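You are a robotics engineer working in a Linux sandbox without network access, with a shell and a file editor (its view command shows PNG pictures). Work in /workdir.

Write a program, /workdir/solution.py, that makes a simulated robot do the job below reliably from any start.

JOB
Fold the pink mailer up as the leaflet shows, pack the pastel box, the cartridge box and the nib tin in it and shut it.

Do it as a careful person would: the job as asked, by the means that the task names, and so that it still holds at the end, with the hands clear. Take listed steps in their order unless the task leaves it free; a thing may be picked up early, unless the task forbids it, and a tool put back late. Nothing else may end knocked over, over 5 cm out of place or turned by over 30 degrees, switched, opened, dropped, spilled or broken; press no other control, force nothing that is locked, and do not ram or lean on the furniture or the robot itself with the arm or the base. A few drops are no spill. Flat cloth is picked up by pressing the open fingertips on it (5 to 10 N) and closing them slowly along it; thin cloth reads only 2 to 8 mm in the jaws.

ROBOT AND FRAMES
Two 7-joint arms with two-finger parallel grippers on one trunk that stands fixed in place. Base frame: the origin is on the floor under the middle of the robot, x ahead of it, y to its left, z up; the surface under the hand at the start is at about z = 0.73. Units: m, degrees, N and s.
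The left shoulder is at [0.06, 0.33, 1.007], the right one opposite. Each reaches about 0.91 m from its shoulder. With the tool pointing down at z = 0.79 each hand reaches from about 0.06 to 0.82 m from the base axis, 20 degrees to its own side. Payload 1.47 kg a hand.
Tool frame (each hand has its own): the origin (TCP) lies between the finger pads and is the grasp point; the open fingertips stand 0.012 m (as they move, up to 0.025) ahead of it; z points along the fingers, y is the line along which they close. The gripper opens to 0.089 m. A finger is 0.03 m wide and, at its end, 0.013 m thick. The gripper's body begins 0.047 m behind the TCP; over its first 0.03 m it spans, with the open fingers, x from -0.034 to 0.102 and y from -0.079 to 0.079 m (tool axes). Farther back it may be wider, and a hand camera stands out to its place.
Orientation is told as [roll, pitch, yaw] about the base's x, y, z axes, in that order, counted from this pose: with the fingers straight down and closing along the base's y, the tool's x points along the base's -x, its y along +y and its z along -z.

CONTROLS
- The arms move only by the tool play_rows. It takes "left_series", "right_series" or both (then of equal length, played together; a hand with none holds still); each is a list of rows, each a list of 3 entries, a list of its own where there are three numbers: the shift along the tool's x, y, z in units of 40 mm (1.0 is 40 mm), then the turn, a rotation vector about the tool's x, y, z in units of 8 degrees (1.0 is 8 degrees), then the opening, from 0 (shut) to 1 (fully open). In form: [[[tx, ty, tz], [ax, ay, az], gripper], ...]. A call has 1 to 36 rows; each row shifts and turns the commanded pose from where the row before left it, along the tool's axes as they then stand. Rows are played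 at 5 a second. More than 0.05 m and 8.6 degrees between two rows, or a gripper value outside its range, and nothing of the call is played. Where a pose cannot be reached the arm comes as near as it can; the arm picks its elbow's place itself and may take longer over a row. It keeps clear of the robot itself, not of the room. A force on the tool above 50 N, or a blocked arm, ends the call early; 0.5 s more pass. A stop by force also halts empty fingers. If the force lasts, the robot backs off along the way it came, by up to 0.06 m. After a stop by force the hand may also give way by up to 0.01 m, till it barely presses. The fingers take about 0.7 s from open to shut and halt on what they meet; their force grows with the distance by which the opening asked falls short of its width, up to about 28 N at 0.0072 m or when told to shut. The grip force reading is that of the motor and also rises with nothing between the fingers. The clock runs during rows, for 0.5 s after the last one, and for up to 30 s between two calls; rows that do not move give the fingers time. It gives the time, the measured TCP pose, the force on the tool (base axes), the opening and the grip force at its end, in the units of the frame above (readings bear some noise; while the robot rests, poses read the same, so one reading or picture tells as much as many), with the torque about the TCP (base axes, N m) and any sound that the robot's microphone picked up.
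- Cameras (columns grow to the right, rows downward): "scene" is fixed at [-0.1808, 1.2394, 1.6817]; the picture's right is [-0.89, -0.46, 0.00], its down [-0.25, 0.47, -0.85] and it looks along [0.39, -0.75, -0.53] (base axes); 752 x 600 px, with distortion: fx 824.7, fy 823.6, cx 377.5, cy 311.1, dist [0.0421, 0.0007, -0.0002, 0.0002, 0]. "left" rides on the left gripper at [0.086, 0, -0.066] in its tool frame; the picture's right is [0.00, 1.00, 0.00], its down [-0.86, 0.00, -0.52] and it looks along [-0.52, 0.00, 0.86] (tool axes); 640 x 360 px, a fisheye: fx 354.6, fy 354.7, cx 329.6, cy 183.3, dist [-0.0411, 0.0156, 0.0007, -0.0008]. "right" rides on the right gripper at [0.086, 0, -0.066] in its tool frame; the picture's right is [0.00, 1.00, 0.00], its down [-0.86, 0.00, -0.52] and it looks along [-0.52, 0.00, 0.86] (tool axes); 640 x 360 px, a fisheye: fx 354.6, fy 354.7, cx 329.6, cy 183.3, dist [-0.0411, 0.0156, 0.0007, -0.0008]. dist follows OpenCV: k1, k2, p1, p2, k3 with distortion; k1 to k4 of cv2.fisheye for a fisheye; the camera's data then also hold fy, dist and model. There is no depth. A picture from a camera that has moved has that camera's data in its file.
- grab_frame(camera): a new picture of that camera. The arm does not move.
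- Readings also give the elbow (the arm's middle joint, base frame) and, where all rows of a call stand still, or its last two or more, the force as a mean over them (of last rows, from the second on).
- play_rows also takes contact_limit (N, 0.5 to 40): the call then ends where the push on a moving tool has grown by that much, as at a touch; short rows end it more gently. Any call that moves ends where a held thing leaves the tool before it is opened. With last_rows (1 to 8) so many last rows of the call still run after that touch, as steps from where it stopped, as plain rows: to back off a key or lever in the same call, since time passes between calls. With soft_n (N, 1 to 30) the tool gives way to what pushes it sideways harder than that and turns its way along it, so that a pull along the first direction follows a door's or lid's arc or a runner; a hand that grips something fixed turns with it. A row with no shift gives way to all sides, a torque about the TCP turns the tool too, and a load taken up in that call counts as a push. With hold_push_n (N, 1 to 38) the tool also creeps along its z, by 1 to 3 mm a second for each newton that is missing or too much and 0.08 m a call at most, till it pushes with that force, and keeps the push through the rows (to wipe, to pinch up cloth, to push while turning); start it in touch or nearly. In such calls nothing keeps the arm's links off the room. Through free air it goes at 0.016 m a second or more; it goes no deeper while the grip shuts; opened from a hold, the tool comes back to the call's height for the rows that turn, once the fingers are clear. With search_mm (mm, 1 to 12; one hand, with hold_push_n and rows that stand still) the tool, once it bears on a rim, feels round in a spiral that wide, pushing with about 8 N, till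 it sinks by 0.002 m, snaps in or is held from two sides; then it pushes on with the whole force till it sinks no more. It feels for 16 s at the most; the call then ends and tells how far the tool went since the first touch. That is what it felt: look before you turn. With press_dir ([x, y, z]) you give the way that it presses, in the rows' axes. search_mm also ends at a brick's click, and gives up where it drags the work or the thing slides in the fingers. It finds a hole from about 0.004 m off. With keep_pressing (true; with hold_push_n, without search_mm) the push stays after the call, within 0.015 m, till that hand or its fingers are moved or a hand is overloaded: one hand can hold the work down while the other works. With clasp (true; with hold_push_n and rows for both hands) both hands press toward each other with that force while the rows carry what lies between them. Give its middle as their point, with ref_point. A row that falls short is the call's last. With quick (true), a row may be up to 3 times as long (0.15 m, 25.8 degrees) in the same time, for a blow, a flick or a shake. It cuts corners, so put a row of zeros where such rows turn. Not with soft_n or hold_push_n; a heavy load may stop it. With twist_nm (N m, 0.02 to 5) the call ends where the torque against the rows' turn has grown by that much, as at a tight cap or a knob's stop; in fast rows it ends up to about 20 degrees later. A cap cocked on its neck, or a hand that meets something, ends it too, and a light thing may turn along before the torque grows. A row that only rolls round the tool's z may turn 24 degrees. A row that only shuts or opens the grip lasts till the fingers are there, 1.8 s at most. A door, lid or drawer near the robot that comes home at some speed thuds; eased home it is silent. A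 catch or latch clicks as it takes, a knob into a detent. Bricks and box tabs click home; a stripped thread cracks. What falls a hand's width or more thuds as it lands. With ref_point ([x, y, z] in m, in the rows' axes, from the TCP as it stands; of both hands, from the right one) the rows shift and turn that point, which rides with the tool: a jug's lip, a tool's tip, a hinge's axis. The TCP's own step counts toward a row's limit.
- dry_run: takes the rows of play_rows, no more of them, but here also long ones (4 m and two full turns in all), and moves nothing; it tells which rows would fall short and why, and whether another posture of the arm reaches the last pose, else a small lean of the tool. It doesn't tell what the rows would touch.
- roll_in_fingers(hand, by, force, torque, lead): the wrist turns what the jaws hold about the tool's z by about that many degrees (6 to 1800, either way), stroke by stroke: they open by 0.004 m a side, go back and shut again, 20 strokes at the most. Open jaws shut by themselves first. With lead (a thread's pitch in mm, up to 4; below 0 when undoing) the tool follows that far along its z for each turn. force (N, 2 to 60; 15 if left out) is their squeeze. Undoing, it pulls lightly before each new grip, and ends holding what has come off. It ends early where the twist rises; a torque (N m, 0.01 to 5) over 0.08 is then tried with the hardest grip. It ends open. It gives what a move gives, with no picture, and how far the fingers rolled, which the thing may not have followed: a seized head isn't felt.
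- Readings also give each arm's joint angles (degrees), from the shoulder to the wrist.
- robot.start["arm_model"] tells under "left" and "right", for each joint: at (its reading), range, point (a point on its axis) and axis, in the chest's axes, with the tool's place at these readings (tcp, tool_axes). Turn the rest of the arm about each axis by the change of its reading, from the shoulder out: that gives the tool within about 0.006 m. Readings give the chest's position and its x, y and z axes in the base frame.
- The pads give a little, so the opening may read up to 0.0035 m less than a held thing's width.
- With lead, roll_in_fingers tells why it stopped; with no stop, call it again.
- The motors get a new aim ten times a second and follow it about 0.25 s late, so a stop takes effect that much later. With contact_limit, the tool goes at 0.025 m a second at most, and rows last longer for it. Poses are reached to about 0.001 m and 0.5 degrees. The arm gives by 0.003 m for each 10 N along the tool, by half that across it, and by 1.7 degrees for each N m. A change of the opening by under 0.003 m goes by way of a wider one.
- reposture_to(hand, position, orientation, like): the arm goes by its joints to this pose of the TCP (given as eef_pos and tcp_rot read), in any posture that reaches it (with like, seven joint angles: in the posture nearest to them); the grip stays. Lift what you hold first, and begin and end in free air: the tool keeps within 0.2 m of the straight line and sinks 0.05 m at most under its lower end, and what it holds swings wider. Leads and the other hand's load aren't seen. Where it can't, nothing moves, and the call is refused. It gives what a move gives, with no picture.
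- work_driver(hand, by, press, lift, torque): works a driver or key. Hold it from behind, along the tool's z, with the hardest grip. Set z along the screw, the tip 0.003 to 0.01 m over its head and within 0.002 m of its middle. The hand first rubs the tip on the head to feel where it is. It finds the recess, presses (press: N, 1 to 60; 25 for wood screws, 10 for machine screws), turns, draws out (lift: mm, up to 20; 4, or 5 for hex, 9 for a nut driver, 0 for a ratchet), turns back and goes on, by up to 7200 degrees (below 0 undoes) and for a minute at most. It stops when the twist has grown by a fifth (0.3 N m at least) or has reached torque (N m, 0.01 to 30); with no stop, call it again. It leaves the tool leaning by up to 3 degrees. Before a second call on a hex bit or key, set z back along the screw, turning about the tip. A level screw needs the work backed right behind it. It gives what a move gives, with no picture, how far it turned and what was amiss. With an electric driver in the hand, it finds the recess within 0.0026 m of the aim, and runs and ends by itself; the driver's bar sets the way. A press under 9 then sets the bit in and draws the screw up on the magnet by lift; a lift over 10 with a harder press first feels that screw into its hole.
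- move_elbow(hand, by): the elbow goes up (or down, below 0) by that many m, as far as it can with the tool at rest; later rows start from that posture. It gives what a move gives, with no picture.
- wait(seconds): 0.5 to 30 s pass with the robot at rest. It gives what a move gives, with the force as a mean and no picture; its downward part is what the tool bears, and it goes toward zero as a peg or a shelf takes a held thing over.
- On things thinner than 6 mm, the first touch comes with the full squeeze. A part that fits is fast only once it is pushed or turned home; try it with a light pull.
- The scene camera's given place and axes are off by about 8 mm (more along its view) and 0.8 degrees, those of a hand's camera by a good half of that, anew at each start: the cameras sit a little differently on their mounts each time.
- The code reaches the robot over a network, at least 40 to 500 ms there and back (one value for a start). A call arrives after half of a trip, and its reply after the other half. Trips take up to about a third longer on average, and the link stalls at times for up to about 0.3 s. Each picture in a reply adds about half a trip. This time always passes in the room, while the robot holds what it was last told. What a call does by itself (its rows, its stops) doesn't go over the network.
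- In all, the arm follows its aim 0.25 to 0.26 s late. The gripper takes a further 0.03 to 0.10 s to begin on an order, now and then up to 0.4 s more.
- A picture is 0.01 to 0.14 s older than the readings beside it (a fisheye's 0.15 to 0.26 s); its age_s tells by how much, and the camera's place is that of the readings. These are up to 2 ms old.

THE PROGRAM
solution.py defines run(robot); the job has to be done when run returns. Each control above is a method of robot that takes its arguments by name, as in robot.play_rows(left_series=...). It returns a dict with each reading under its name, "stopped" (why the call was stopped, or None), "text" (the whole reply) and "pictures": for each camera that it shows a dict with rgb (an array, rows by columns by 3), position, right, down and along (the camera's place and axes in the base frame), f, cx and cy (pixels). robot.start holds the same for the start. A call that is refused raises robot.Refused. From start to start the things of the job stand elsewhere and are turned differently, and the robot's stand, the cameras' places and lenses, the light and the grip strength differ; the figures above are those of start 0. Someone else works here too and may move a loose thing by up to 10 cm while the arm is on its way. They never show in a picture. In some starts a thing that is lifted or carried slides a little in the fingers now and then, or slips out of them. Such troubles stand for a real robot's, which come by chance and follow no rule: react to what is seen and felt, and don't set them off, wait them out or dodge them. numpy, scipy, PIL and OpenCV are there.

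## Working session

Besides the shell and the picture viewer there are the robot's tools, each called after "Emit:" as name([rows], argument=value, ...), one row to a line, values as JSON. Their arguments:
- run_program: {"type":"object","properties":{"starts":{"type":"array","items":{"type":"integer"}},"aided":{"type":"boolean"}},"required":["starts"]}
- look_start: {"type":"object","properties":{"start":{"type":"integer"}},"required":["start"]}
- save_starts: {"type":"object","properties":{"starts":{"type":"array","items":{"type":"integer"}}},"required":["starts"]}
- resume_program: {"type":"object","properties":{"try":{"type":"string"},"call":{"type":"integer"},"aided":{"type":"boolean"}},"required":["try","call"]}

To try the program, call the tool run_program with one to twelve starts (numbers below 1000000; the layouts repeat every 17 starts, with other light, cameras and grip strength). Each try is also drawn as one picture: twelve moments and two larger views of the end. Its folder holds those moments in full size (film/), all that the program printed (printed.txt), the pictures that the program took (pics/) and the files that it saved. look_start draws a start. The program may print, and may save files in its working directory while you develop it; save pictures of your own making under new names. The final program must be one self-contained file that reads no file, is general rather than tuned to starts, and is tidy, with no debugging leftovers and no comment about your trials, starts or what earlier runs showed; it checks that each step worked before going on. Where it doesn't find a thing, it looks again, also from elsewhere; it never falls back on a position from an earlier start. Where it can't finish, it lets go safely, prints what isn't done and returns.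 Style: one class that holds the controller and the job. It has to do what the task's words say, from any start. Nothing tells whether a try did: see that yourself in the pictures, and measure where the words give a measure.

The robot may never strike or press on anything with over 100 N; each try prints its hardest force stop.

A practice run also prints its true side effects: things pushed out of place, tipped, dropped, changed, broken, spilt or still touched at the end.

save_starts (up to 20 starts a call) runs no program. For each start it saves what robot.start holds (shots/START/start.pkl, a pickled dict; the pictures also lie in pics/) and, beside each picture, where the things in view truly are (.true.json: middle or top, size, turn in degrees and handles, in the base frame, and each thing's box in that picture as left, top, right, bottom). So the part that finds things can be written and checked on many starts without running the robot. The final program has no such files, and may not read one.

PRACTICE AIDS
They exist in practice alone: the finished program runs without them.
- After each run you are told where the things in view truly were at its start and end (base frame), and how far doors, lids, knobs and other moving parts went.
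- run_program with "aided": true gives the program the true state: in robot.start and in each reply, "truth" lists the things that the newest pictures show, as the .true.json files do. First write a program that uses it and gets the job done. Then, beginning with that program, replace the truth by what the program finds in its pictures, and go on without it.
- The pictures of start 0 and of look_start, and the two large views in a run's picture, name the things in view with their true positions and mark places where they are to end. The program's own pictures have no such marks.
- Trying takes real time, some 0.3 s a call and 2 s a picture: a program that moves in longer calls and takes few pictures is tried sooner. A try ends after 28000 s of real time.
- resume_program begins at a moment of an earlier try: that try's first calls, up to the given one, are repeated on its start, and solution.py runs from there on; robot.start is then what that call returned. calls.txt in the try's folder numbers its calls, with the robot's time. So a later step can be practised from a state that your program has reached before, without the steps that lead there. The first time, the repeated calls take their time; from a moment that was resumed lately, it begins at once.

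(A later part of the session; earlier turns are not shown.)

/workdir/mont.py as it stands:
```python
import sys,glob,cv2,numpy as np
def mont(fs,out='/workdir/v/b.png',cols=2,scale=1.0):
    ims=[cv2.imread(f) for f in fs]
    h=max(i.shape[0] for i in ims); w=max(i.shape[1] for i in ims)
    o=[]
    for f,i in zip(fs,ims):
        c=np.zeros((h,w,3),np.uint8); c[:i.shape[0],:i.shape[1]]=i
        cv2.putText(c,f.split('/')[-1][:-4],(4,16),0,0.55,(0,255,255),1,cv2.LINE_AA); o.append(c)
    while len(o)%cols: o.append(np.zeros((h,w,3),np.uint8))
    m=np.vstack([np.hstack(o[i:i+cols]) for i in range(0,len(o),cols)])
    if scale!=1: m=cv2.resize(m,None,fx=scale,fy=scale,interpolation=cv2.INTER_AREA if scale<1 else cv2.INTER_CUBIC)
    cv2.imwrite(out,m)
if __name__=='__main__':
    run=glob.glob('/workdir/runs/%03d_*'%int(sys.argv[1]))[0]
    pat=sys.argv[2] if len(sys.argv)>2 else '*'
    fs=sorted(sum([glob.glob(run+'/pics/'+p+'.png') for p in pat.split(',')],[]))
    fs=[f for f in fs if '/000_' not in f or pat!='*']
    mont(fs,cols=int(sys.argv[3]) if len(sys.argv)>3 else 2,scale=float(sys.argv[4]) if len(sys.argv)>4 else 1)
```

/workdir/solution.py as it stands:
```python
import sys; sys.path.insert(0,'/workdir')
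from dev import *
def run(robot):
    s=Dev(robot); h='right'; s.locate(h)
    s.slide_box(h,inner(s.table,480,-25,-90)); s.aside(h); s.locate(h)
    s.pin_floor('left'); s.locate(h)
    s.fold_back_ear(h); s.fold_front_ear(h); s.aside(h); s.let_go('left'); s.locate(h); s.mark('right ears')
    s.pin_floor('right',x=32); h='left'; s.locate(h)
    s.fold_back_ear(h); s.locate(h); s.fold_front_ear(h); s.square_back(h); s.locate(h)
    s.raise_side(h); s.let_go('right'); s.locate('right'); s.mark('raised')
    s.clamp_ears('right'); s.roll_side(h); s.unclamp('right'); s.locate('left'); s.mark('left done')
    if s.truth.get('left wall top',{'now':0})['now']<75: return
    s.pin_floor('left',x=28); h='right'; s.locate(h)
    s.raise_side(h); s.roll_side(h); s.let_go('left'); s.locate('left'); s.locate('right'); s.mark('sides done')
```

```bash
cd /workdir; r=$(ls -d runs/* | tail -1); head -c 3300 $r/printed.txt | cut -c1-170; grep wait $r/calls.txt | tr '\n' ' '
```

```text
restored 0.8
   at [387.  -24.7] -90.0 tilt 0 t=214 lbe=-9 lfe=-8 (bw~81)
   grip r tip [ 30.  -48.5  22.5] err [0.  0.5 0.7] gap 2.9/25 F [-0.2  0.1  0.5]
   at [480.3 -26. ] -89.8 tilt 0 t=231 lfe=-8 rfe=-8 (bw~79)
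   at [481. -26.] -90.0 tilt 0 t=240 bw=78 fw=82 lbe=-9 lfe=-8 rfe=-8
   ear r tip [-22.4 -15.8  12.8] err [-0.3  0.9 -0.2] gap 0.0/20 F [ 4.3 -1.4  2.2]
   ear r tip [ 60.4 -43.4  22.1] err [-0.7  1.   0.2] gap 11.5/1 F [ 1.2  0.9 -0.1]
   at [485.  -24.4] -87.2 tilt 0 t=262 bw=70 fw=85 lbe=-9 lfe=-8 rbe=79 rfe=172
   at [484. -24.] -87.0 tilt 0 t=273 lbe=-9 lfe=-8 rbe=79 rfe=93 (bw~71)
MARK right ears 274.8
   at [485. -23.] -87.3 tilt 0 t=284 bw=70 fw=80 lfe=-8 rbe=79 rfe=93
   ear l tip [-21.2 -16.9  14.4] err [ 1.  -0.3  1.3] gap 0.2/21 F [-0.   0.2  0.2]
   at [480.1 -26.5] -83.7 tilt 0 t=296 bw=60 fw=80 lbe=-8 rbe=79 rfe=93
  ! left 304.1 left hand out of reach, approached as far as the arm can: row 12 (row 12: the arm would meet the other arm; short by 0.008 m and 0.0 degrees)
   at [480.2 -26.4] -83.8 tilt 0 t=304 bw=60 fw=79 lbe=-8 lfe=113 rbe=79 rfe=93
   at [480.2 -26.4] -83.8 tilt 0 t=304 bw=60 fw=79 lbe=-8 lfe=113 rbe=79 rfe=93
33 90.3 s wait 58 147.6 s wait 87 214.4 s wait 111 274.8 s wait 
```

```bash
cd /workdir; sed -n '9,30p' runs/074_start0/log.txt | cut -c1-200; python mont.py 74 '*' 4 0.6
```

```text
l t=240.3 aim=[470.6  31.5 747.3] err=[ 4.  -1.9 13.5] F=[-2.5 -0.3 24.1] gap=0.2 q=[3, 27, 29, 129, 37, 17, 83] el=[ 229.9  296.  1248.3] | [ 482.6 -264.9  924. ] [-0.1  0.   1. ] 
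r t=244.3 aim=[ 568.8 -173.1  808.7] err=[-0.9 -0.7 -0.6] F=[0.4 0.4 0.2] gap=0.0 q=[-19, 28, 26, 117, 44, 43, 60] el=[ 236.6 -364.2 1246.4] | [475.9  31.  760.9] [-2.3  1.9 25.1] 
r t=250.0 aim=[505.4 -93.9 764.8] err=[ 0.9  0.3 -0.2] F=[-1.4 -4.3  2.2] gap=0.0 q=[27, 28, 10, 117, 136, -12, -14] el=[ 219.2 -240.1 1242.9] | [476.   30.9 760.9] [-1.8  1.7 24.8] 
r t=253.6 aim=[ 504.9 -196.7  785.4] err=[ 1.8 -1.1 -0.5] F=[-0.4 -0.9 -0.5] gap=0.0 q=[-53, 55, 77, 123, 114, -30, -29] el=[ 247.  -494.3 1162.6] | [476.   30.9 760.9] [-2.1  2.3 25.8] 
r t=257.7 aim=[ 360.  -144.   802.7] err=[1.2 1.4 1.1] F=[-0.2  0.3 -0.3] gap=49.8 q=[-23, 43, 74, 126, 127, -54, -7] el=[ 274.7 -364.9 1211.6] | [476.   30.9 760.9] [-0.6  0.4 24.9] 
r t=262.1 aim=[436.5 -87.  777. ] err=[1.  0.7 0.2] F=[ 0.9 -1.2 -0.1] gap=11.5 q=[-7, 57, 64, 101, 122, -62, -12] el=[ 321.7 -314.1 1146.8] | [476.1  30.9 760.9] [-1.2  0.3 24.2] 
r t=265.1 aim=[ 441.  -161.   776.2] err=[-0.3  1.3  0.9] F=[-0.7  0.  -1.3] gap=37.6 q=[-20, 54, 66, 110, 121, -59, -17] el=[ 309.3 -366.5 1163.2] | [476.1  30.9 760.9] [-2.1  0.7 24.6] 
r t=267.6 aim=[ 481.  -266.   924.2] err=[-2.2  0.1 -0.3] F=[ 0.5 -0.5  0.4] gap=37.6 q=[-40, 47, 80, 99, 132, -77, -40] el=[ 262.8 -434.6 1203. ] | [476.1  30.9 760.9] [-1.8  1.  24.7] 
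l t=270.0 aim=[476.1  30.9 830.9] err=[-1.   0.4 -0.3] F=[ 1.  -0.6  0. ] gap=0.2 q=[3, 15, 28, 130, 36, 27, 89] el=[ 179.3  298.6 1276.5] | [ 479.1 -265.7  923.5] [ 0.1 -0.3  0.1] 
l t=272.9 aim=[481.  214.  924.4] err=[-0.5  1.5  0.6] F=[-0.4  0.8  0.2] gap=0.2 q=[9, -4, 6, 128, 0, 55, 105] el=[  91.7  321.5 1303.4] | [ 479.5 -265.8  923.4] [ 0.1  0.2 -0.1] 
r t=278.5 aim=[481.2 -66.9 774.6] err=[ 1.7  0.2 -1.1] F=[-0.3 -0.1 -0.7] gap=0.1 q=[-24, 68, 73, 98, 126, -49, -33] el=[ 334.  -399.8 1105.2] | [479.9 215.3 925.4] [-0.2 -1.1  0.3] 
r t=281.2 aim=[480.  -67.7 749.6] err=[ 2.7  1.  11.1] F=[-2.2 -3.4 23.9] gap=0.1 q=[-24, 68, 72, 99, 125, -47, -32] el=[ 335.5 -395.9 1098.9] | [479.5 215.3 925.5] [-0.1  1.1  0.2] 
r t=282.4 aim=[479.4 -68.6 748.2] err=[ 3.3  1.9 12.5] F=[-1.3 -2.  24.9] gap=0.1 q=[-24, 68, 72, 99, 124, -46, -32] el=[ 335.5 -395.9 1098.9] | [479.5 215.3 925.5] [ 0.4  0.4 -1.2] 
r t=283.6 aim=[479.1 -69.1 747.2] err=[ 3.5  2.3 13.5] F=[ 0.2 -1.  23.5] gap=0.1 q=[-24, 68, 72, 100, 124, -46, -32] el=[ 334.9 -398.7 1101.7] | [479.6 215.3 925.5] [-0.2  0.3 -0.5] 
l t=287.2 aim=[565.9 128.  808.7] err=[-1.7  2.2  0.6] F=[-0.2  0.3  0.3] gap=0.2 q=[-11, 27, 23, 118, 50, 39, 61] el=[ 234.2  345.7 1245.8] | [483.3 -67.8 760.8] [ 0.1 -1.9 24.4] 
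l t=292.9 aim=[506.3  46.  764.8] err=[-0.4  0.9  1.3] F=[ 0.2 -0.   0.2] gap=0.2 q=[36, 32, 6, 110, 138, -15, -8] el=[ 218.9  207.8 1227.5] | [481.  -68.7 760.7] [-2.8 -4.7 25.4] 
l t=295.9 aim=[501.  148.6 785.4] err=[-0.3  0.6  0. ] F=[0.4 0.1 0.1] gap=0.2 q=[-41, 44, 70, 125, 116, -20, -17] el=[ 252.1  433.1 1205.3] | [481.  -68.6 760.7] [-3.4 -4.4 24.4] 
l t=299.8 aim=[346.9  77.6 802.7] err=[-0.8  0.4 -1.5] F=[-0.3 -1.   0.5] gap=50.5 q=[-6, 43, 66, 118, 130, -54, 4] el=[ 276.9  308.9 1207.5] | [481.1 -68.6 760.7] [-2.3 -4.  25.1] 
l t=304.1 aim=[421.7  60.3 774.8] err=[0. 0. 0.] F=[0.7 2.  0.6] gap=34.4 q=[12, 44, 38, 97, 146, -51, -19] el=[ 282.4  249.2 1188.3] | [481.2 -68.5 760.7] [-2.1 -3.  24.8] left hand out of reach, app
```

View /workdir/v/b.png

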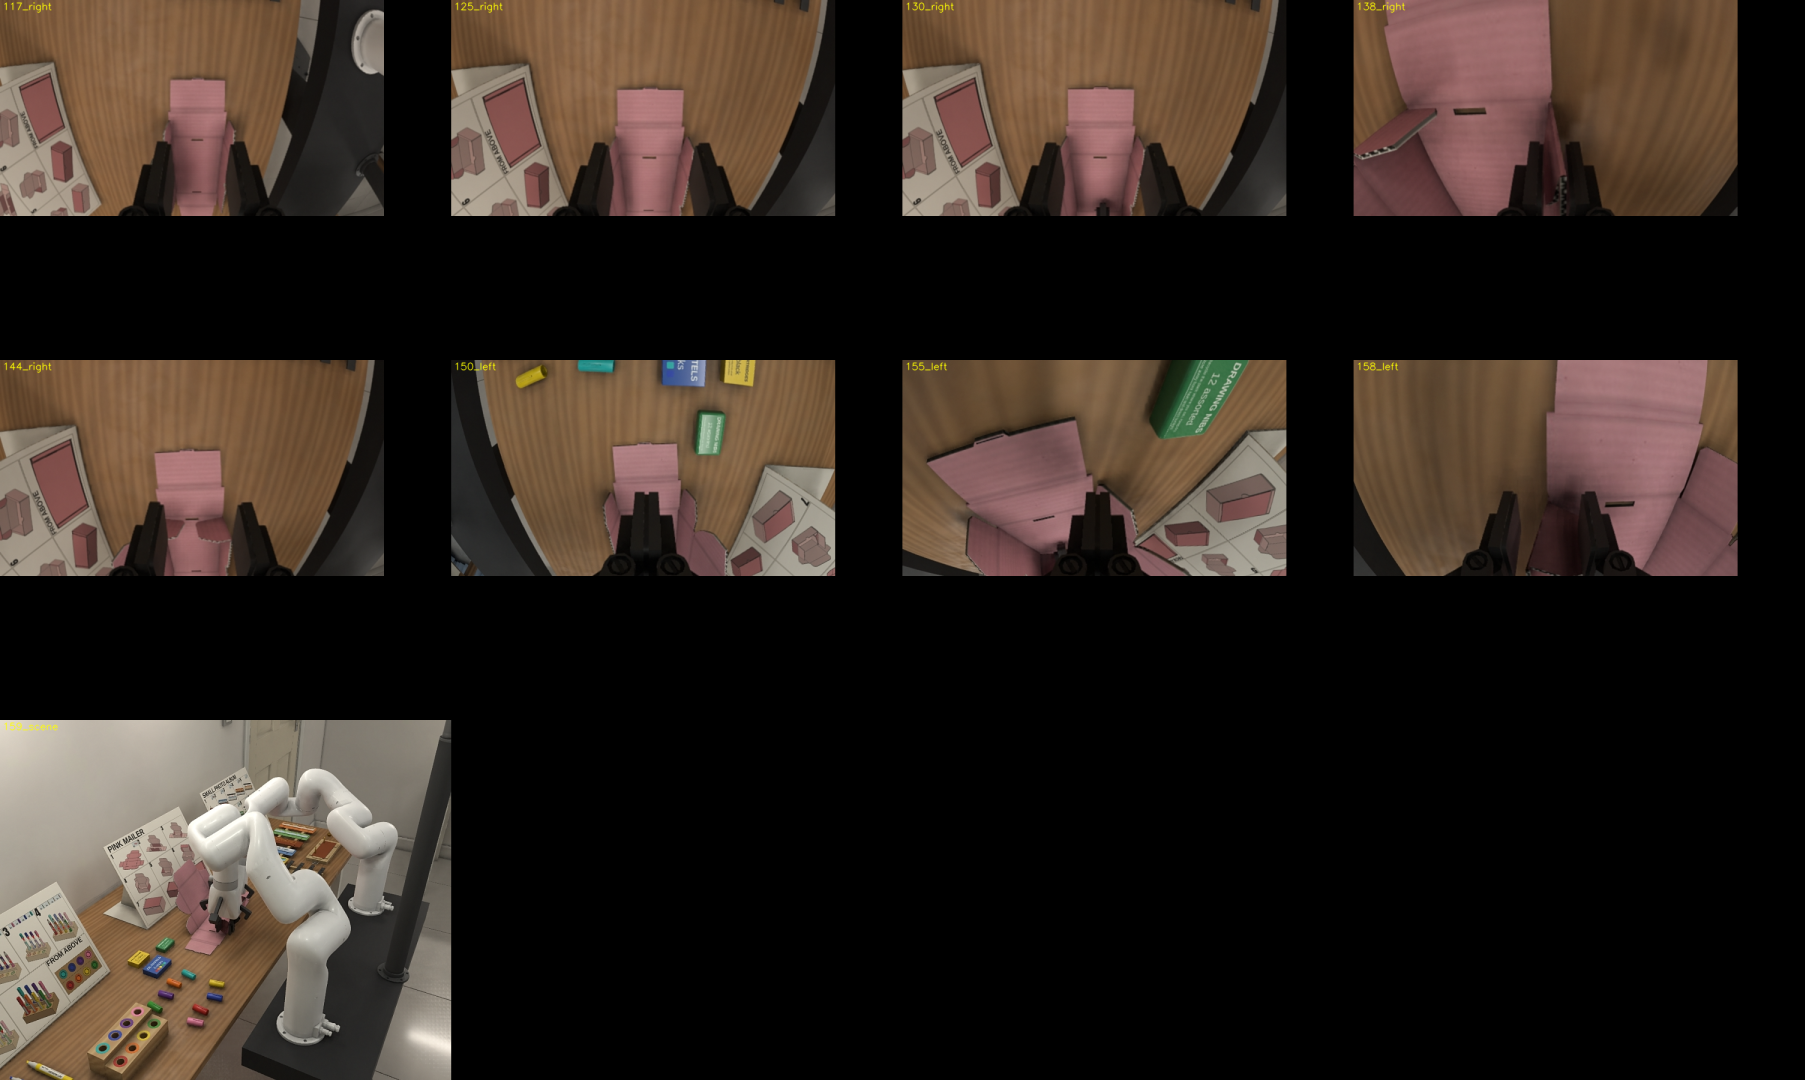

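```bash
cd /workdir; ls; wc -l job.py dev.py solution.py; cat job.py
```

```text
__pycache__
aims
cam.py
core.py
dev.py
geo0.py
job.py
kin.py
lib.py
mont.py
pics
push.py
runs
shots
solution.py
start0
v
  534 job.py
   75 dev.py
   14 solution.py
  623 total
import re
from collections import namedtuple

import numpy as np
from scipy.spatial.transform import Rotation

Pose = namedtuple('Pose', 'p R gap step', defaults=(25,))
Frame = namedtuple('Frame', 'origin axes')

HANDS = ('left', 'right')
OTHER = {'left': 'right', 'right': 'left'}
SIDE = {'left': -1, 'right': 1}
SHOULDER = {'left': np.array([60., 330., 0.]), 'right': np.array([60., -330., 0.])}
UP = np.array([0., 0., 1.])
TOOL_DOWN = np.diag([-1., 1., -1.])
OPEN = 88.8
CARD = 2.6

# The flat blank in mm: x to its right side, y toward its lid, from the middle of its floor.
HALF_OUTLINE = [(85, -104), (85, -102), (106, -100.5), (130, -85), (130, -51), (143, -50), (150, -46.5), (203.5, -43),
                (203.5, 43), (150, 46.5), (143, 50), (130, 51), (130, 85), (106, 100.5), (85, 103), (77.3, 107),
                (92, 110), (107, 124), (123.5, 148), (123.5, 177), (77.3, 192), (73, 198.5), (73, 228), (67, 242),
                (53, 248)]
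OUTLINE = np.array(HALF_OUTLINE + [(-x, y) for x, y in HALF_OUTLINE[::-1]])
# Where a finger can push the blank: x, y, the middle heading of the push and how far it may stray from that.
PINS = [(145, 57.3, 225, 45), (145, -57.3, 135, 45), (112, 108, 182, 42), (92.3, 198.8, 216, 36), (183, 51.5, 266, 10),
        (183, -51.5, 94, 10), (45, -110.8, 90, 10), (30, 254.8, 270, 10), (218.5, 28, 180, 10), (218.5, -28, 180, 10)]
BALANCE = 49j
GYRATION = 122
CELL = 4
MAP_CORNER = 100 - 800j
MAP_SHAPE = (250, 400)


def vec(*values):
    return np.array(values, float)


def cos(angle):
    return np.cos(np.radians(angle))


def sin(angle):
    return np.sin(np.radians(angle))


def heading(angle):
    return vec(cos(angle), sin(angle), 0)


def azimuth(v):
    return np.degrees(np.arctan2(v[1], v[0]))


def wrap(angle):
    return (angle + 180) % 360 - 180


def turn(axis, angle):
    return Rotation.from_rotvec(np.asarray(axis, float) * angle, degrees=True).as_matrix()


def rotvec(R):
    return Rotation.from_matrix(R).as_rotvec(degrees=True)


def ahead(gap):
    """How far the fingertips stand ahead of the TCP at this opening."""
    return np.sqrt(55 ** 2 - (gap / 2 - 8.9) ** 2) - 29.85


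def tip(pose):
    return pose.p + pose.R[:, 2] * ahead(pose.gap)


def shifted(pose, by, step=25):
    return Pose(pose.p + by, pose.R, pose.gap, step)


def point(frame, *local):
    return frame.origin + frame.axes @ vec(*local)


def inner(frame, x, y, angle):
    """A frame that stands at (x, y) of another, turned by the angle."""
    return Frame(point(frame, x, y, 0), frame.axes @ turn(UP, angle))


def stance(frame, spot, camera, lean=(0, 0), gap=0, part=(0, 0), step=25):
    """The pose that puts a part of the fingertips (an offset from their middle) on a spot of the frame.

    camera is the heading of the camera's side, lean how far the wrist leans toward the frame's x and y.
    """
    side = frame.axes @ heading(camera)
    tilt = turn(np.cross(UP, frame.axes @ vec(*lean, 0)), 1)
    R = tilt @ np.stack([side, np.cross(side, UP), -UP], 1)
    return Pose(point(frame, *spot) - tilt @ frame.axes @ vec(*part, 0) - R[:, 2] * ahead(gap), R, gap, step)


def swung(pose, hinge, angle, step=25):
    """The pose carried round a crease: the frame's y axis, turning from its x toward its z."""
    spin, pivot = turn(np.cross(hinge.axes[:, 0], hinge.axes[:, 2]), angle), point(hinge, 0, 0, CARD / 2)
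    return Pose(pivot + spin @ (pose.p - pivot), spin @ pose.R, pose.gap, step)


def on_flap(angle, length, depth):
    """Where an upright finger's inner edge stands to hold a flap at this angle, reaching so deep past its end."""
    reach = (length * cos(angle), length * sin(angle) - depth) if angle < 90 else \
        ((length - depth) * cos(angle), (length - depth) * sin(angle))
    return reach[0] + CARD / 2 * sin(angle), 0, reach[1] + CARD / 2 * (1 - cos(angle))


def along_outline(corners, spacing):
    """Evenly spaced points round a polygon, as complex numbers."""
    ring = np.r_[corners, corners[:1]] @ (1, 1j)
    run = np.r_[0, np.cumsum(abs(np.diff(ring)))]
    return np.interp(np.arange(0, run[-1], spacing), run, ring)


def pushes():
    """Each push of the blank: the finger's spot, its way in, the push's direction and the blank's turn per mm."""
    found = []
    for x, y, middle, spread in PINS:
        for angle in np.linspace(middle - spread, middle + spread, 2 * (spread // 10) + 1):
            push = np.array([complex(x, y), complex(cos(middle), sin(middle)), complex(cos(angle), sin(angle))])
            found += [push, -push.conj()]
    spot, inward, direction = np.array(found).T
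    return spot, inward, direction, ((spot - BALANCE).conj() * direction).imag / GYRATION ** 2


def pushed(middle, yaw, direction, curve, length):
    """Where a push leaves the blank's middle of balance, and its yaw in radians."""
    swing = curve * length
    return middle + direction * np.exp(1j * (yaw + swing / 2)) * length * np.sinc(swing / 2 / np.pi), yaw + swing


class MailerJob:
    def __init__(self, robot):
        self.robot = robot
        self.reply = robot.start
        self.aim = {hand: self.measured(hand) for hand in HANDS}
        self.table = Frame(vec(0, 0, 730), np.eye(3))
        self.box = None

    # Controller

    def measured(self, hand):
        R = Rotation.from_euler('xyz', self.reply[hand + '_tcp_rot'], degrees=True).as_matrix() @ TOOL_DOWN
        return Pose(1000 * vec(*self.reply[hand + '_eef_pos']), R, 1000 * self.reply[hand + '_finger_gap'])

    def force(self, hand):
        return vec(*self.reply.get(hand + '_mean force', self.reply[hand + '_contact_force']))

    def route(self, hand, poses, swing=6):
        """One pose a row, from the present aim through the given poses."""
        path = [self.aim[hand]]
        for goal in poses:
            start = path[-1]
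            spin = rotvec(start.R.T @ goal.R)
            rows = max(np.linalg.norm(goal.p - start.p) / goal.step, np.linalg.norm(spin) / swing)
            rows = max(1, int(np.ceil(rows - 1e-3)))
            path += [Pose(start.p + (goal.p - start.p) * k / rows, start.R @ turn(spin, k / rows), goal.gap, goal.step)
                     for k in range(1, rows + 1)]
        return path[1:]

    def rows(self, hand, path):
        return [[(a.R.T @ (b.p - a.p) / 40).tolist(), (rotvec(a.R.T @ b.R) / 8).tolist(),
                 float(np.clip(b.gap / OPEN, 0, 1))] for a, b in zip([self.aim[hand]] + path, path)]

    def send(self, hand, path, **options):
        """Plays the rows; gives why they ended early, if they did."""
        self.reply = self.robot.play_rows(**{hand + '_series': self.rows(hand, path)}, **options)
        stopped = self.reply['stopped']
        if stopped:
            self.aim[OTHER[hand]] = self.measured(OTHER[hand])._replace(gap=self.aim[OTHER[hand]].gap)
        if stopped or 'short by' in self.reply['text']:
            self.aim[hand] = self.measured(hand)._replace(gap=path[-1].gap)
            return stopped or 'out of reach'
        self.aim[hand] = path[-1]
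        return None

    def move(self, hand, *poses, swing=6, rest=0, **options):
        """Moves through the poses; gives None, or why the hand did not get there.

        Card that slides off a finger ends a call and slackens both hands, so then both take up their aims again.
        """
        path = self.route(hand, poses, swing)
        path += [path[-1]] * rest
        for _ in range(12):
            holding = self.aim[OTHER[hand]]
            trouble = self.send(hand, path[:36], **options)
            row = re.search(r'row (\d+).*left the tool', self.reply['text'])
            if row:
                self.send(OTHER[hand], self.route(OTHER[hand], [holding._replace(step=5)]))
                path = self.route(hand, path[min(int(row[1]), len(path)) - 1:], swing)
            elif trouble or len(path) <= 36:
                return trouble
            else:
                path = path[36:]
        return 'stopped again and again'

    def home(self, hand, pose):
        """Goes to a pose in free air by the joints, in the arm's natural posture."""
        outward = azimuth(pose.p - SHOULDER[hand])
        like = [SIDE[hand] * outward, 10, 0, 120, 0, 50, -SIDE[hand] * wrap(azimuth(pose.R[:, 0]) - outward)]
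        angles = Rotation.from_matrix(pose.R @ TOOL_DOWN).as_euler('xyz', degrees=True)
        self.reply = self.robot.reposture_to(hand=hand, position=(pose.p / 1000).tolist(),
                                             orientation=angles.tolist(), like=like)
        self.aim[hand] = pose._replace(gap=self.aim[hand].gap)

    def upright(self, pose, height):
        axis = np.cross(pose.R[:, 2], -UP)
        R = turn(axis / max(np.linalg.norm(axis), 1e-9), np.degrees(np.arccos(min(1, -pose.R[2, 2])))) @ pose.R
        spot = tip(pose)
        spot[2] = max(spot[2], self.table.origin[2] + height)
        return Pose(spot + UP * ahead(pose.gap), R, pose.gap, 50)

    def fly(self, hand, goal, height, later=0):
        """Rises to the height, turns the way that the wrist allows, crosses over and eases down to the goal."""
        a, b = self.upright(self.aim[hand], height), self.upright(goal, height)
        out_a, out_b = azimuth(a.p - SHOULDER[hand]), azimuth(b.p - SHOULDER[hand])
        twist = -SIDE[hand] * self.reply[hand + '_joint angles'][6]
        twist += wrap(azimuth(a.R[:, 0]) - out_a - twist)
        spin = wrap(azimuth(b.R[:, 0]) + later - out_b) - later - twist + wrap(out_b - out_a)
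        rows = int(max(1, np.ceil(abs(spin) / 22), np.ceil(np.linalg.norm(b.p - a.p) / 50)))
        across = [Pose(a.p + (b.p - a.p) * k / rows, turn(UP, spin * k / rows) @ a.R, goal.gap, 50)
                  for k in range(1, rows + 1)]
        drop = tip(b)[2] - tip(goal)[2]
        down = [shifted(goal, UP * rise, 45) for rise in (drop, 70, 40, 20, 7, 0) if rise <= drop + 1e-6]
        return self.move(hand, a, a, *across, *down, swing=22.5, quick=True)

    def land(self, hand, pose, sink):
        """The poses that set the fingers down gently and push them in by sink, without a sideways thrust."""
        back = heading(azimuth(SHOULDER[hand] - pose.p))
        return [shifted(pose, 5 * UP, 8), shifted(pose, -2 * UP, 2), shifted(pose, (0.3 * back - UP) * sink, 2.5)]

    def hold(self, hand, pose, height, push=28):
        """Pins the card to the table with the shut fingers."""
        self.fly(hand, shifted(pose, 20 * UP), height)
        self.move(hand, *self.land(hand, pose, 5), rest=1)
        for _ in range(2):
            felt = self.force(hand)
            more = vec(felt[0] / 4, felt[1] / 4, (felt[2] - push) / 3)
            self.move(hand, shifted(self.aim[hand], np.clip(more, -6, 6), 2.5), rest=1)

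    def press(self, hand, toward, newtons, give=0.4, most=12):
        """Moves on toward something till it pushes back with this force; tells whether it does."""
        for _ in range(6):
            missing = newtons + self.force(hand) @ toward
            if abs(missing) < max(1, 0.2 * newtons):
                return True
            more = np.clip(missing * give, -3, min(3, most))
            most -= more
            if abs(more) < 0.2 or self.move(hand, shifted(self.aim[hand], toward * more, 1.5), rest=2):
                break
        return False

    # Carrying the things

    def grip_pose(self, frame, width, camera, clear=3):
        return stance(frame, (0, 0, clear), camera, gap=width)

    def pick(self, hand, frame, size, camera):
        pose = self.grip_pose(frame, size[1], camera)._replace(gap=min(OPEN, size[1] + 32))
        self.fly(hand, shifted(pose, 10 * UP), 100)
        self.move(hand, pose._replace(step=6), pose._replace(gap=size[1] + 8), pose._replace(gap=size[1] - 12), rest=3)
        return abs(self.measured(hand).gap - size[1]) < 6

    def put(self, hand, frame, size, camera, height=100):
        pose = self.grip_pose(frame, size[1], camera, 3.5)._replace(gap=size[1] - 12)
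        self.fly(hand, shifted(pose, 10 * UP), height)
        loose = pose._replace(gap=size[1] + 8)
        self.move(hand, pose._replace(step=4), loose, loose, shifted(loose, 30 * UP, 15))

    # Placing the blank

    def clearance(self, spots):
        """How far spots of the table (complex numbers) are from things that must not be touched."""
        cells = (spots - MAP_CORNER) / CELL
        return self.room[np.clip(cells.real.astype(int), 0, MAP_SHAPE[0] - 1),
                         np.clip(cells.imag.astype(int), 0, MAP_SHAPE[1] - 1)]

    def misplacement(self, middle, yaw):
        return np.hypot(abs(middle - self.site), 200 * np.angle(np.exp(1j * (yaw + np.pi / 2))))

    def balance(self):
        return complex(*point(self.box, 0, BALANCE.imag, 0)[:2]), np.radians(azimuth(self.box.axes[:, 0]))

    def plan_push(self):
        """The first push (hand, number, length) of a short series that brings the blank to the work site."""
        spot, inward, direction, curve = (v[None, :, None] for v in pushes())
        lengths = vec(0, 8, 16, 28, 44, 62, 82, 104, 128, 154, 182)
        rim = along_outline(OUTLINE, 24) - BALANCE
        middle, yaw = (np.array([v]) for v in self.balance())
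        first, best = None, (np.inf, None)
        for depth in range(1, 8):
            middles, yaws = pushed(middle[:, None, None], yaw[:, None, None], direction, curve, lengths)
            spin = np.exp(1j * yaws)
            finger = middles + spin * (spot - BALANCE - 14 * inward * (lengths == 0))
            room = self.clearance(middles[..., None] + spin[..., None] * rim).min(-1)
            free = (room >= np.minimum(room[..., :1], 14)) & (middles.real > self.edge + 70)
            free &= (self.clearance(finger) > 30) & (finger.real > max(self.edge, 240))
            reach = [abs(finger - complex(*SHOULDER[hand][:2])) for hand in HANDS]
            able = [np.logical_and.accumulate(free & (r > 240) & (r < 700), -1) for r in reach]
            cost = np.where((able[0] | able[1]) & (lengths > 0), self.misplacement(middles, yaws), np.inf).ravel()
            order = np.argsort(cost)[:np.isfinite(cost).sum()]
            if not len(order):
                break
            middles, yaws = middles.ravel()[order], yaws.ravel()[order]
            grain = max(6, min(30, cost[order[0]] / 4))
            cells = np.round(np.c_[middles.real, middles.imag, 150 * yaws] / grain)
            keep = np.sort(np.unique(cells, axis=0, return_index=True)[1])[:70]
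            parent, number, length = np.unravel_index(order[keep], finger.shape)
            if first is None:
                left = able[0] & (~able[1] | (reach[0] < reach[1]))
                first = np.c_[~left[parent, number, length], number, lengths[length]]
            else:
                first = first[parent]
            middle, yaw = middles[keep], yaws[keep]
            score = max(cost[order[0]], 8) + 6 * depth
            if score < best[0]:
                best = score, first[0]
            if cost[order[0]] < 12:
                break
        return None if best[1] is None else (HANDS[int(best[1][0])], int(best[1][1]), best[1][2])

    def push_blank(self, hand, number, length):
        spot, inward, direction, curve = (v[number] for v in pushes())
        middles, yaws = pushed(*self.balance(), direction, curve, np.linspace(0, length, int(length // 30) + 2))
        track = middles + np.exp(1j * yaws) * (spot - BALANCE)
        track = np.r_[track[0] - 14 * inward * np.exp(1j * yaws[0]), track]
        half = len(track) // 2
        outward = np.angle(track[half] - complex(*SHOULDER[hand][:2]), True)

        def awkward(flip):
            camera = np.degrees(yaws) + flip
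            lens = track[1:].real + 100 * cos(camera)
            return abs(wrap(camera[half] - outward)) + 200 * (lens.max() > self.leaflet + 20 or lens.min() < 200)
        cameras = np.degrees(np.r_[yaws[0], yaws]) + min((0, 180), key=awkward)
        poses = [stance(self.table, (z.real, z.imag, 0), camera) for z, camera in zip(track, cameras)]
        self.fly(hand, shifted(poses[0], 20 * UP), 100, cameras[half] - cameras[0])
        self.move(hand, *self.land(hand, poses[0], 3))
        self.press(hand, -UP, 6)
        sunk = self.aim[hand].p - poses[0].p
        self.move(hand, *(shifted(pose, sunk, 6.5) for pose in poses[1:]))
        away = -6 * inward * np.exp(1j * yaws[-1])
        self.move(hand, shifted(poses[-1], vec(away.real, away.imag, 0), 4), shifted(poses[-1], vec(away.real, away.imag, 25)))

    # Folding

    def half(self, hand):
        """The mailer's frame, mirrored so that +x is this hand's side."""
        return Frame(self.box.origin, self.box.axes @ np.diag([SIDE[hand], 1, 1]))

    def meet_edge(self, hand, pose, outward, newtons, height, on_table=True):
        """Brings a finger down beside a flat flap and leans it on the flap's edge; gives the aim's offset."""
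        beside = shifted(pose, 8 * outward)
        self.fly(hand, shifted(beside, 20 * UP), height)
        self.move(hand, *self.land(hand, beside, 1), rest=2)
        self.move(hand, shifted(self.aim[hand], -6 * outward, 4), shifted(self.aim[hand], -11 * outward, 2), rest=2)
        for _ in range(5):
            felt = self.force(hand)
            rise = np.clip((felt[2] - 2.5) / 6, -1, 1) * on_table
            advance = np.clip((newtons - felt @ outward) / 1.8, -3, 5)
            if abs(rise) < 0.35 and abs(advance) < 0.8:
                break
            self.move(hand, shifted(self.aim[hand], rise * UP - advance * outward, 2), rest=2)
        self.note(hand, Frame(pose.p, np.c_[outward, np.cross(UP, outward), UP]), 'preload')
        return (self.aim[hand].p - pose.p) @ outward, (self.aim[hand].p - pose.p)[2]

    def pin_floor(self, hand, y=-5, forward=0, x=45):
        self.hold(hand, stance(self.half(hand), (x, y, CARD), 0, (26, -forward)), 110)

    def let_go(self, hand):
        """Takes a pinning finger off the card and the hand out of the way."""
        pose = self.measured(hand)._replace(gap=0)
        self.move(hand, shifted(pose, 3 * UP, 4), shifted(pose, 70 * UP))
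        self.aside(hand)

    def aside(self, hand):
        self.fly(hand, stance(self.half(hand), (240, 0, 170), 0, gap=self.aim[hand].gap), 110)

    def raise_front(self, hand):
        hinge = inner(self.half(hand), 30, -49, -90)

        def pad(angle, depth, length=55):
            lean = np.interp(angle, (20, 70), (8, 3))
            x, _, z = on_flap(angle, length, depth)
            return stance(hinge, (x, 0, z), 90, (lean, 0), OPEN, (OPEN / 2, 0), 14)
        short, _ = self.meet_edge(hand, pad(0, 6), hinge.axes[:, 0], 5, 100, False)
        self.move(hand, *(pad(angle, 7, 55 + short) for angle in (3, 8, 15, 23, 32)), pad(45, 7, 55 + short / 2),
                  pad(58, 7), pad(70, 8), pad(80, 10), *(pad(angle, 11) for angle in range(90, 151, 10)),
                  shifted(pad(150, 11), hinge.axes @ vec(-2, 0, -5), 4), rest=2)
        self.note(hand, hinge, 'deep'); self.locate(hand, False)
        self.move(hand, *(pad(angle, 11) for angle in (140, 120, 100, 80)), pad(65, 5), shifted(pad(65, 0), 30 * UP))

    def pinch_ear(self, hand):
        """Lifts a back ear by its edge and takes it between the fingers; gives the grip's pose."""
        hinge = inner(self.half(hand), 85, 71, 0)

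        def pad(angle, depth, gap=56, back=0, length=45):
            return stance(hinge, on_flap(angle, length, depth), 90, (gap / 16, back), gap, (gap / 2, 0), 14)
        short, low = self.meet_edge(hand, pad(0, CARD / 2), hinge.axes[:, 0], 7, 100)
        self.move(hand, *(pad(angle, CARD / 2 - low, length=45 + short) for angle in (1, 3, 6, 10, 15, 20, 26, 32, 39, 46)),
                  pad(58, 3, length=45 + short / 2), pad(70, 4), pad(80, 12), pad(88, 22, back=15), pad(88, 26, back=30))
        grip = stance(hinge, (0, 0, 20), 90, (0, 30))
        self.move(hand, *(pad(88, 26, gap, 30) for gap in (40, 25, 12)), grip, rest=4)
        self.note(hand, hinge, 'grip')
        return grip

    def crank_back(self, hand, grip):
        """Folds the back wall well past square by its ear, which is swung out of the floor's way meanwhile."""
        hinge, crease = inner(self.half(hand), 85, 71, 0), inner(self.half(hand), 85, 49, 90)

        def through(*stops):
            wall, ear = np.array(stops).T
            marks = np.r_[0, np.cumsum(np.hypot(np.diff(wall), np.diff(ear)))]
            steps = np.linspace(0, marks[-1], int(marks[-1] // 7) + 2)[1:]
            return [swung(swung(grip, hinge, np.interp(step, marks, ear) - 90), crease, np.interp(step, marks, wall))
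                    for step in steps]
        self.move(hand, *through((0, 90), (45, 90), (70, 50), (85, 0), (100, -22), (125, -32), (157, -37)), swing=7.5, rest=1)
        self.note(hand, crease, 'deep'); self.locate(hand, False)
        self.move(hand, *through((157, -37), (125, -30), (106, -12)), swing=7.5)
        loose = self.aim[hand]._replace(gap=30)
        clear = shifted(loose, -50 * loose.R[:, 2])
        self.move(hand, loose, loose, loose, clear, shifted(clear, self.half(hand).axes @ vec(70, 0, 190), 45))
        self.home(hand, stance(self.half(hand), (250, 0, 230), 0, gap=30))

    def slide_box(self, hand, goal):
        """Drags the box by its front wall to another place."""
        def grip(frame, gap, z=22):
            return stance(frame, (30 * SIDE[hand], -49, z), 90 - 90 * SIDE[hand], gap=gap, step=14)
        self.fly(hand, shifted(grip(self.box, 50, 70), -6 * self.box.axes[:, 1]), 110)
        self.move(hand, grip(self.box, 50), grip(self.box, 20), grip(self.box, 0), rest=4)
        self.note(hand, self.box, 'grip')
        self.move(hand, grip(goal, 0), rest=2)
        self.move(hand, grip(goal, 44), grip(goal, 44), grip(goal, 44), grip(goal, 44, 90))
        self.box = goal

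    def fold_back_ear(self, hand):
        """Swings a back ear in till it nearly lies on its wall."""
        hinge = inner(self.half(hand), 85, 51, 0)

        def finger(angle):
            z = np.interp(angle, (20, 80), (20, 13))
            radius, off = np.interp(angle, (0, 160), (35, 25)), 15 * abs(sin(angle)) + 7.5 * abs(cos(angle)) + CARD / 2
            spot = radius * cos(angle) + off * sin(angle), off * cos(angle) - radius * sin(angle), z
            return stance(hinge, spot, 0, (np.interp(angle, (30, 110), (40, 12)), np.interp(angle, (10, 90), (0, -24))), step=14)
        start = finger(-32)
        self.fly(hand, shifted(start, hinge.axes @ vec(25, 5, 40)), 110)
        self.move(hand, start, *(finger(angle) for angle in range(-12, 169, 15)), rest=2)
        self.note(hand, hinge, 'ear')
        self.move(hand, *(finger(angle) for angle in range(145, 64, -20)), shifted(finger(65), hinge.axes @ vec(45, 0, 20)))

    def fold_front_ear(self, hand):
        """Swings a front ear in with one finger, while the other backs its wall."""
        half = self.half(hand)

        def jaws(x, inside, outside, z=22):
            return stance(half, (85 + x, -49 - (inside + outside) / 2, z), 0, gap=outside - inside, step=14)
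        self.fly(hand, jaws(33, 47, 97, 50), 100)
        self.move(hand, *(jaws(*stop) for stop in ((33, 47, 97), (33, 5, 55), (31, -12, 38), (22, -24, 26), (5, -27, 23),
                                                   (-10, -24, 10), (-20, -17, 3), (-24, -10, 1))), rest=3)
        self.note(hand, half, 'ear'); self.locate(hand, False)
        self.move(hand, *(jaws(*stop) for stop in ((-20, -19, 1), (-8, -26, 1), (8, -28, 2), (25, -28, 6), (50, -28, 10))))

    def square_back(self, hand):
        """Pushes the back wall upright again, by the wing above it."""
        def finger(x, y):
            return stance(self.half(hand), (x, y, 92), 0, (40, 12), step=18)
        self.fly(hand, finger(175, 117), 110)
        self.move(hand, finger(103, 117), finger(103, 70), finger(103, 55)._replace(step=9), rest=2)
        self.note(hand, self.half(hand), 'square'); self.locate(hand, False)
        self.move(hand, finger(103, 85), finger(185, 85))

    def raise_side(self, hand):
        """Stands the inner wall up by its edge, then lifts the outer wall by the fold between the two."""
        half = self.half(hand)
        top, foot, inward = inner(half, 146.5, -5, 0), inner(half, 88, -5, 0), -half.axes[:, 0]
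        arc = (1, 3, 6, 10, 15, 20, 26, 32, 39, 46)

        def finger(hinge, spot, lean=0, step=12):
            return stance(hinge, spot, 0, (lean, 0), 0, (-15, 0), step)
        short, low = self.meet_edge(hand, finger(top, on_flap(0, 59, CARD / 2)), -inward, 9, 110)
        self.move(hand, *(finger(top, on_flap(angle, 59 + short, CARD / 2 - low)) for angle in arc),
                  *(finger(top, on_flap(*stop)) for stop in ((58, 56, 4), (70, 57, 14), (80, 57, 30))),
                  finger(foot, (68, 0, 8)), finger(foot, (68, 0, low + 1), step=2.5), finger(foot, (59, 0, low + 1), step=3), rest=1)
        self.note(hand, foot, 'stood'); self.locate(hand, False)
        self.press(hand, inward, 10, 0.45, 6)
        self.note(hand, foot, 'bitten')
        reach = (foot.origin - tip(self.aim[hand])) @ inward - 15
        self.move(hand, *(finger(foot, on_flap(angle, reach, CARD / 2 - low)) for angle in arc),
                  *(finger(foot, on_flap(*stop)) for stop in ((56, 55, 4), (66, 56, 7), (76, 56, 10), (84, 56, 12))), rest=1)
        self.note(hand, foot, 'up'); self.locate(hand, False)
        self.move(hand, finger(half, (165, -5, 42), step=20), finger(half, (215, -15, 110), step=40))

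    def clamp_ears(self, hand):
        """Pinches both ears of a side and draws them down, which holds the front and back walls square."""
        def jaws(z, gap, step=14):
            return stance(self.half(hand), (86, 0, z), -90, (0, -12), gap, step=step)
        self.fly(hand, jaws(70, 34), 110)
        self.move(hand, jaws(23, 34), jaws(23, 14), jaws(23, 0), rest=3)
        self.note(hand, self.half(hand), 'clamp')
        self.move(hand, jaws(4, 0, 3), rest=1)
        self.note(hand, self.half(hand), 'clamp'); self.locate(hand, False)

    def unclamp(self, hand):
        pose = self.measured(hand)._replace(gap=24)
        self.move(hand, pose._replace(gap=0, step=4), pose, pose, pose, shifted(pose, 70 * UP))
        self.aside(hand)

    def roll_side(self, hand):
        """Straddles the fold and squeezes both walls upright; the palm then presses the tab into its slot."""
        half = self.half(hand)

        def jaws(outside, y, z, gap, lean=0, step=10):
            pose = stance(half, (outside, y, z), 90, (0, -np.interp(lean, (0, 30), (42, 36))), gap, (gap / 2, 0))
            return swung(pose, Frame(point(half, outside, y, z), half.axes), -lean, step)

        def astride(z, gap, step=10):
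            return jaws(85.5 + gap / 2, 28, z, gap, step=step)
        self.fly(hand, jaws(200, 4, 48, 40, 50), 110)
        self.move(hand, *(jaws(*stop) for stop in ((165, 4, 38, 40, 50), (104, 4, 37, 40, 48), (97, 4, 44, 38, 28), (91, 10, 45, 33, 8))),
                  *(jaws(91, 28, 29, gap) for gap in (29, 24, 20, 16)), astride(29, 11), astride(29, 2), rest=3)
        self.note(hand, half, 'squeezed'); self.locate(hand, False)
        self.move(hand, *[astride(29, 8.5)] * 3, astride(13, 8.5, 2.5), rest=1)
        self.note(hand, half, 'pressed'); self.locate(hand, False)
        self.move(hand, *[astride(13, 24)] * 3, astride(7, 24, 2.5), rest=2)
        self.note(hand, half, 'home'); self.locate(hand, False)
        self.move(hand, astride(30, 24), jaws(98, -10, 105, 24, step=25), jaws(200, -20, 200, 24, step=45))
        self.home(hand, stance(half, (250, 0, 230), 0, gap=24))

    def note(self, hand, frame, tag):
        pass
```

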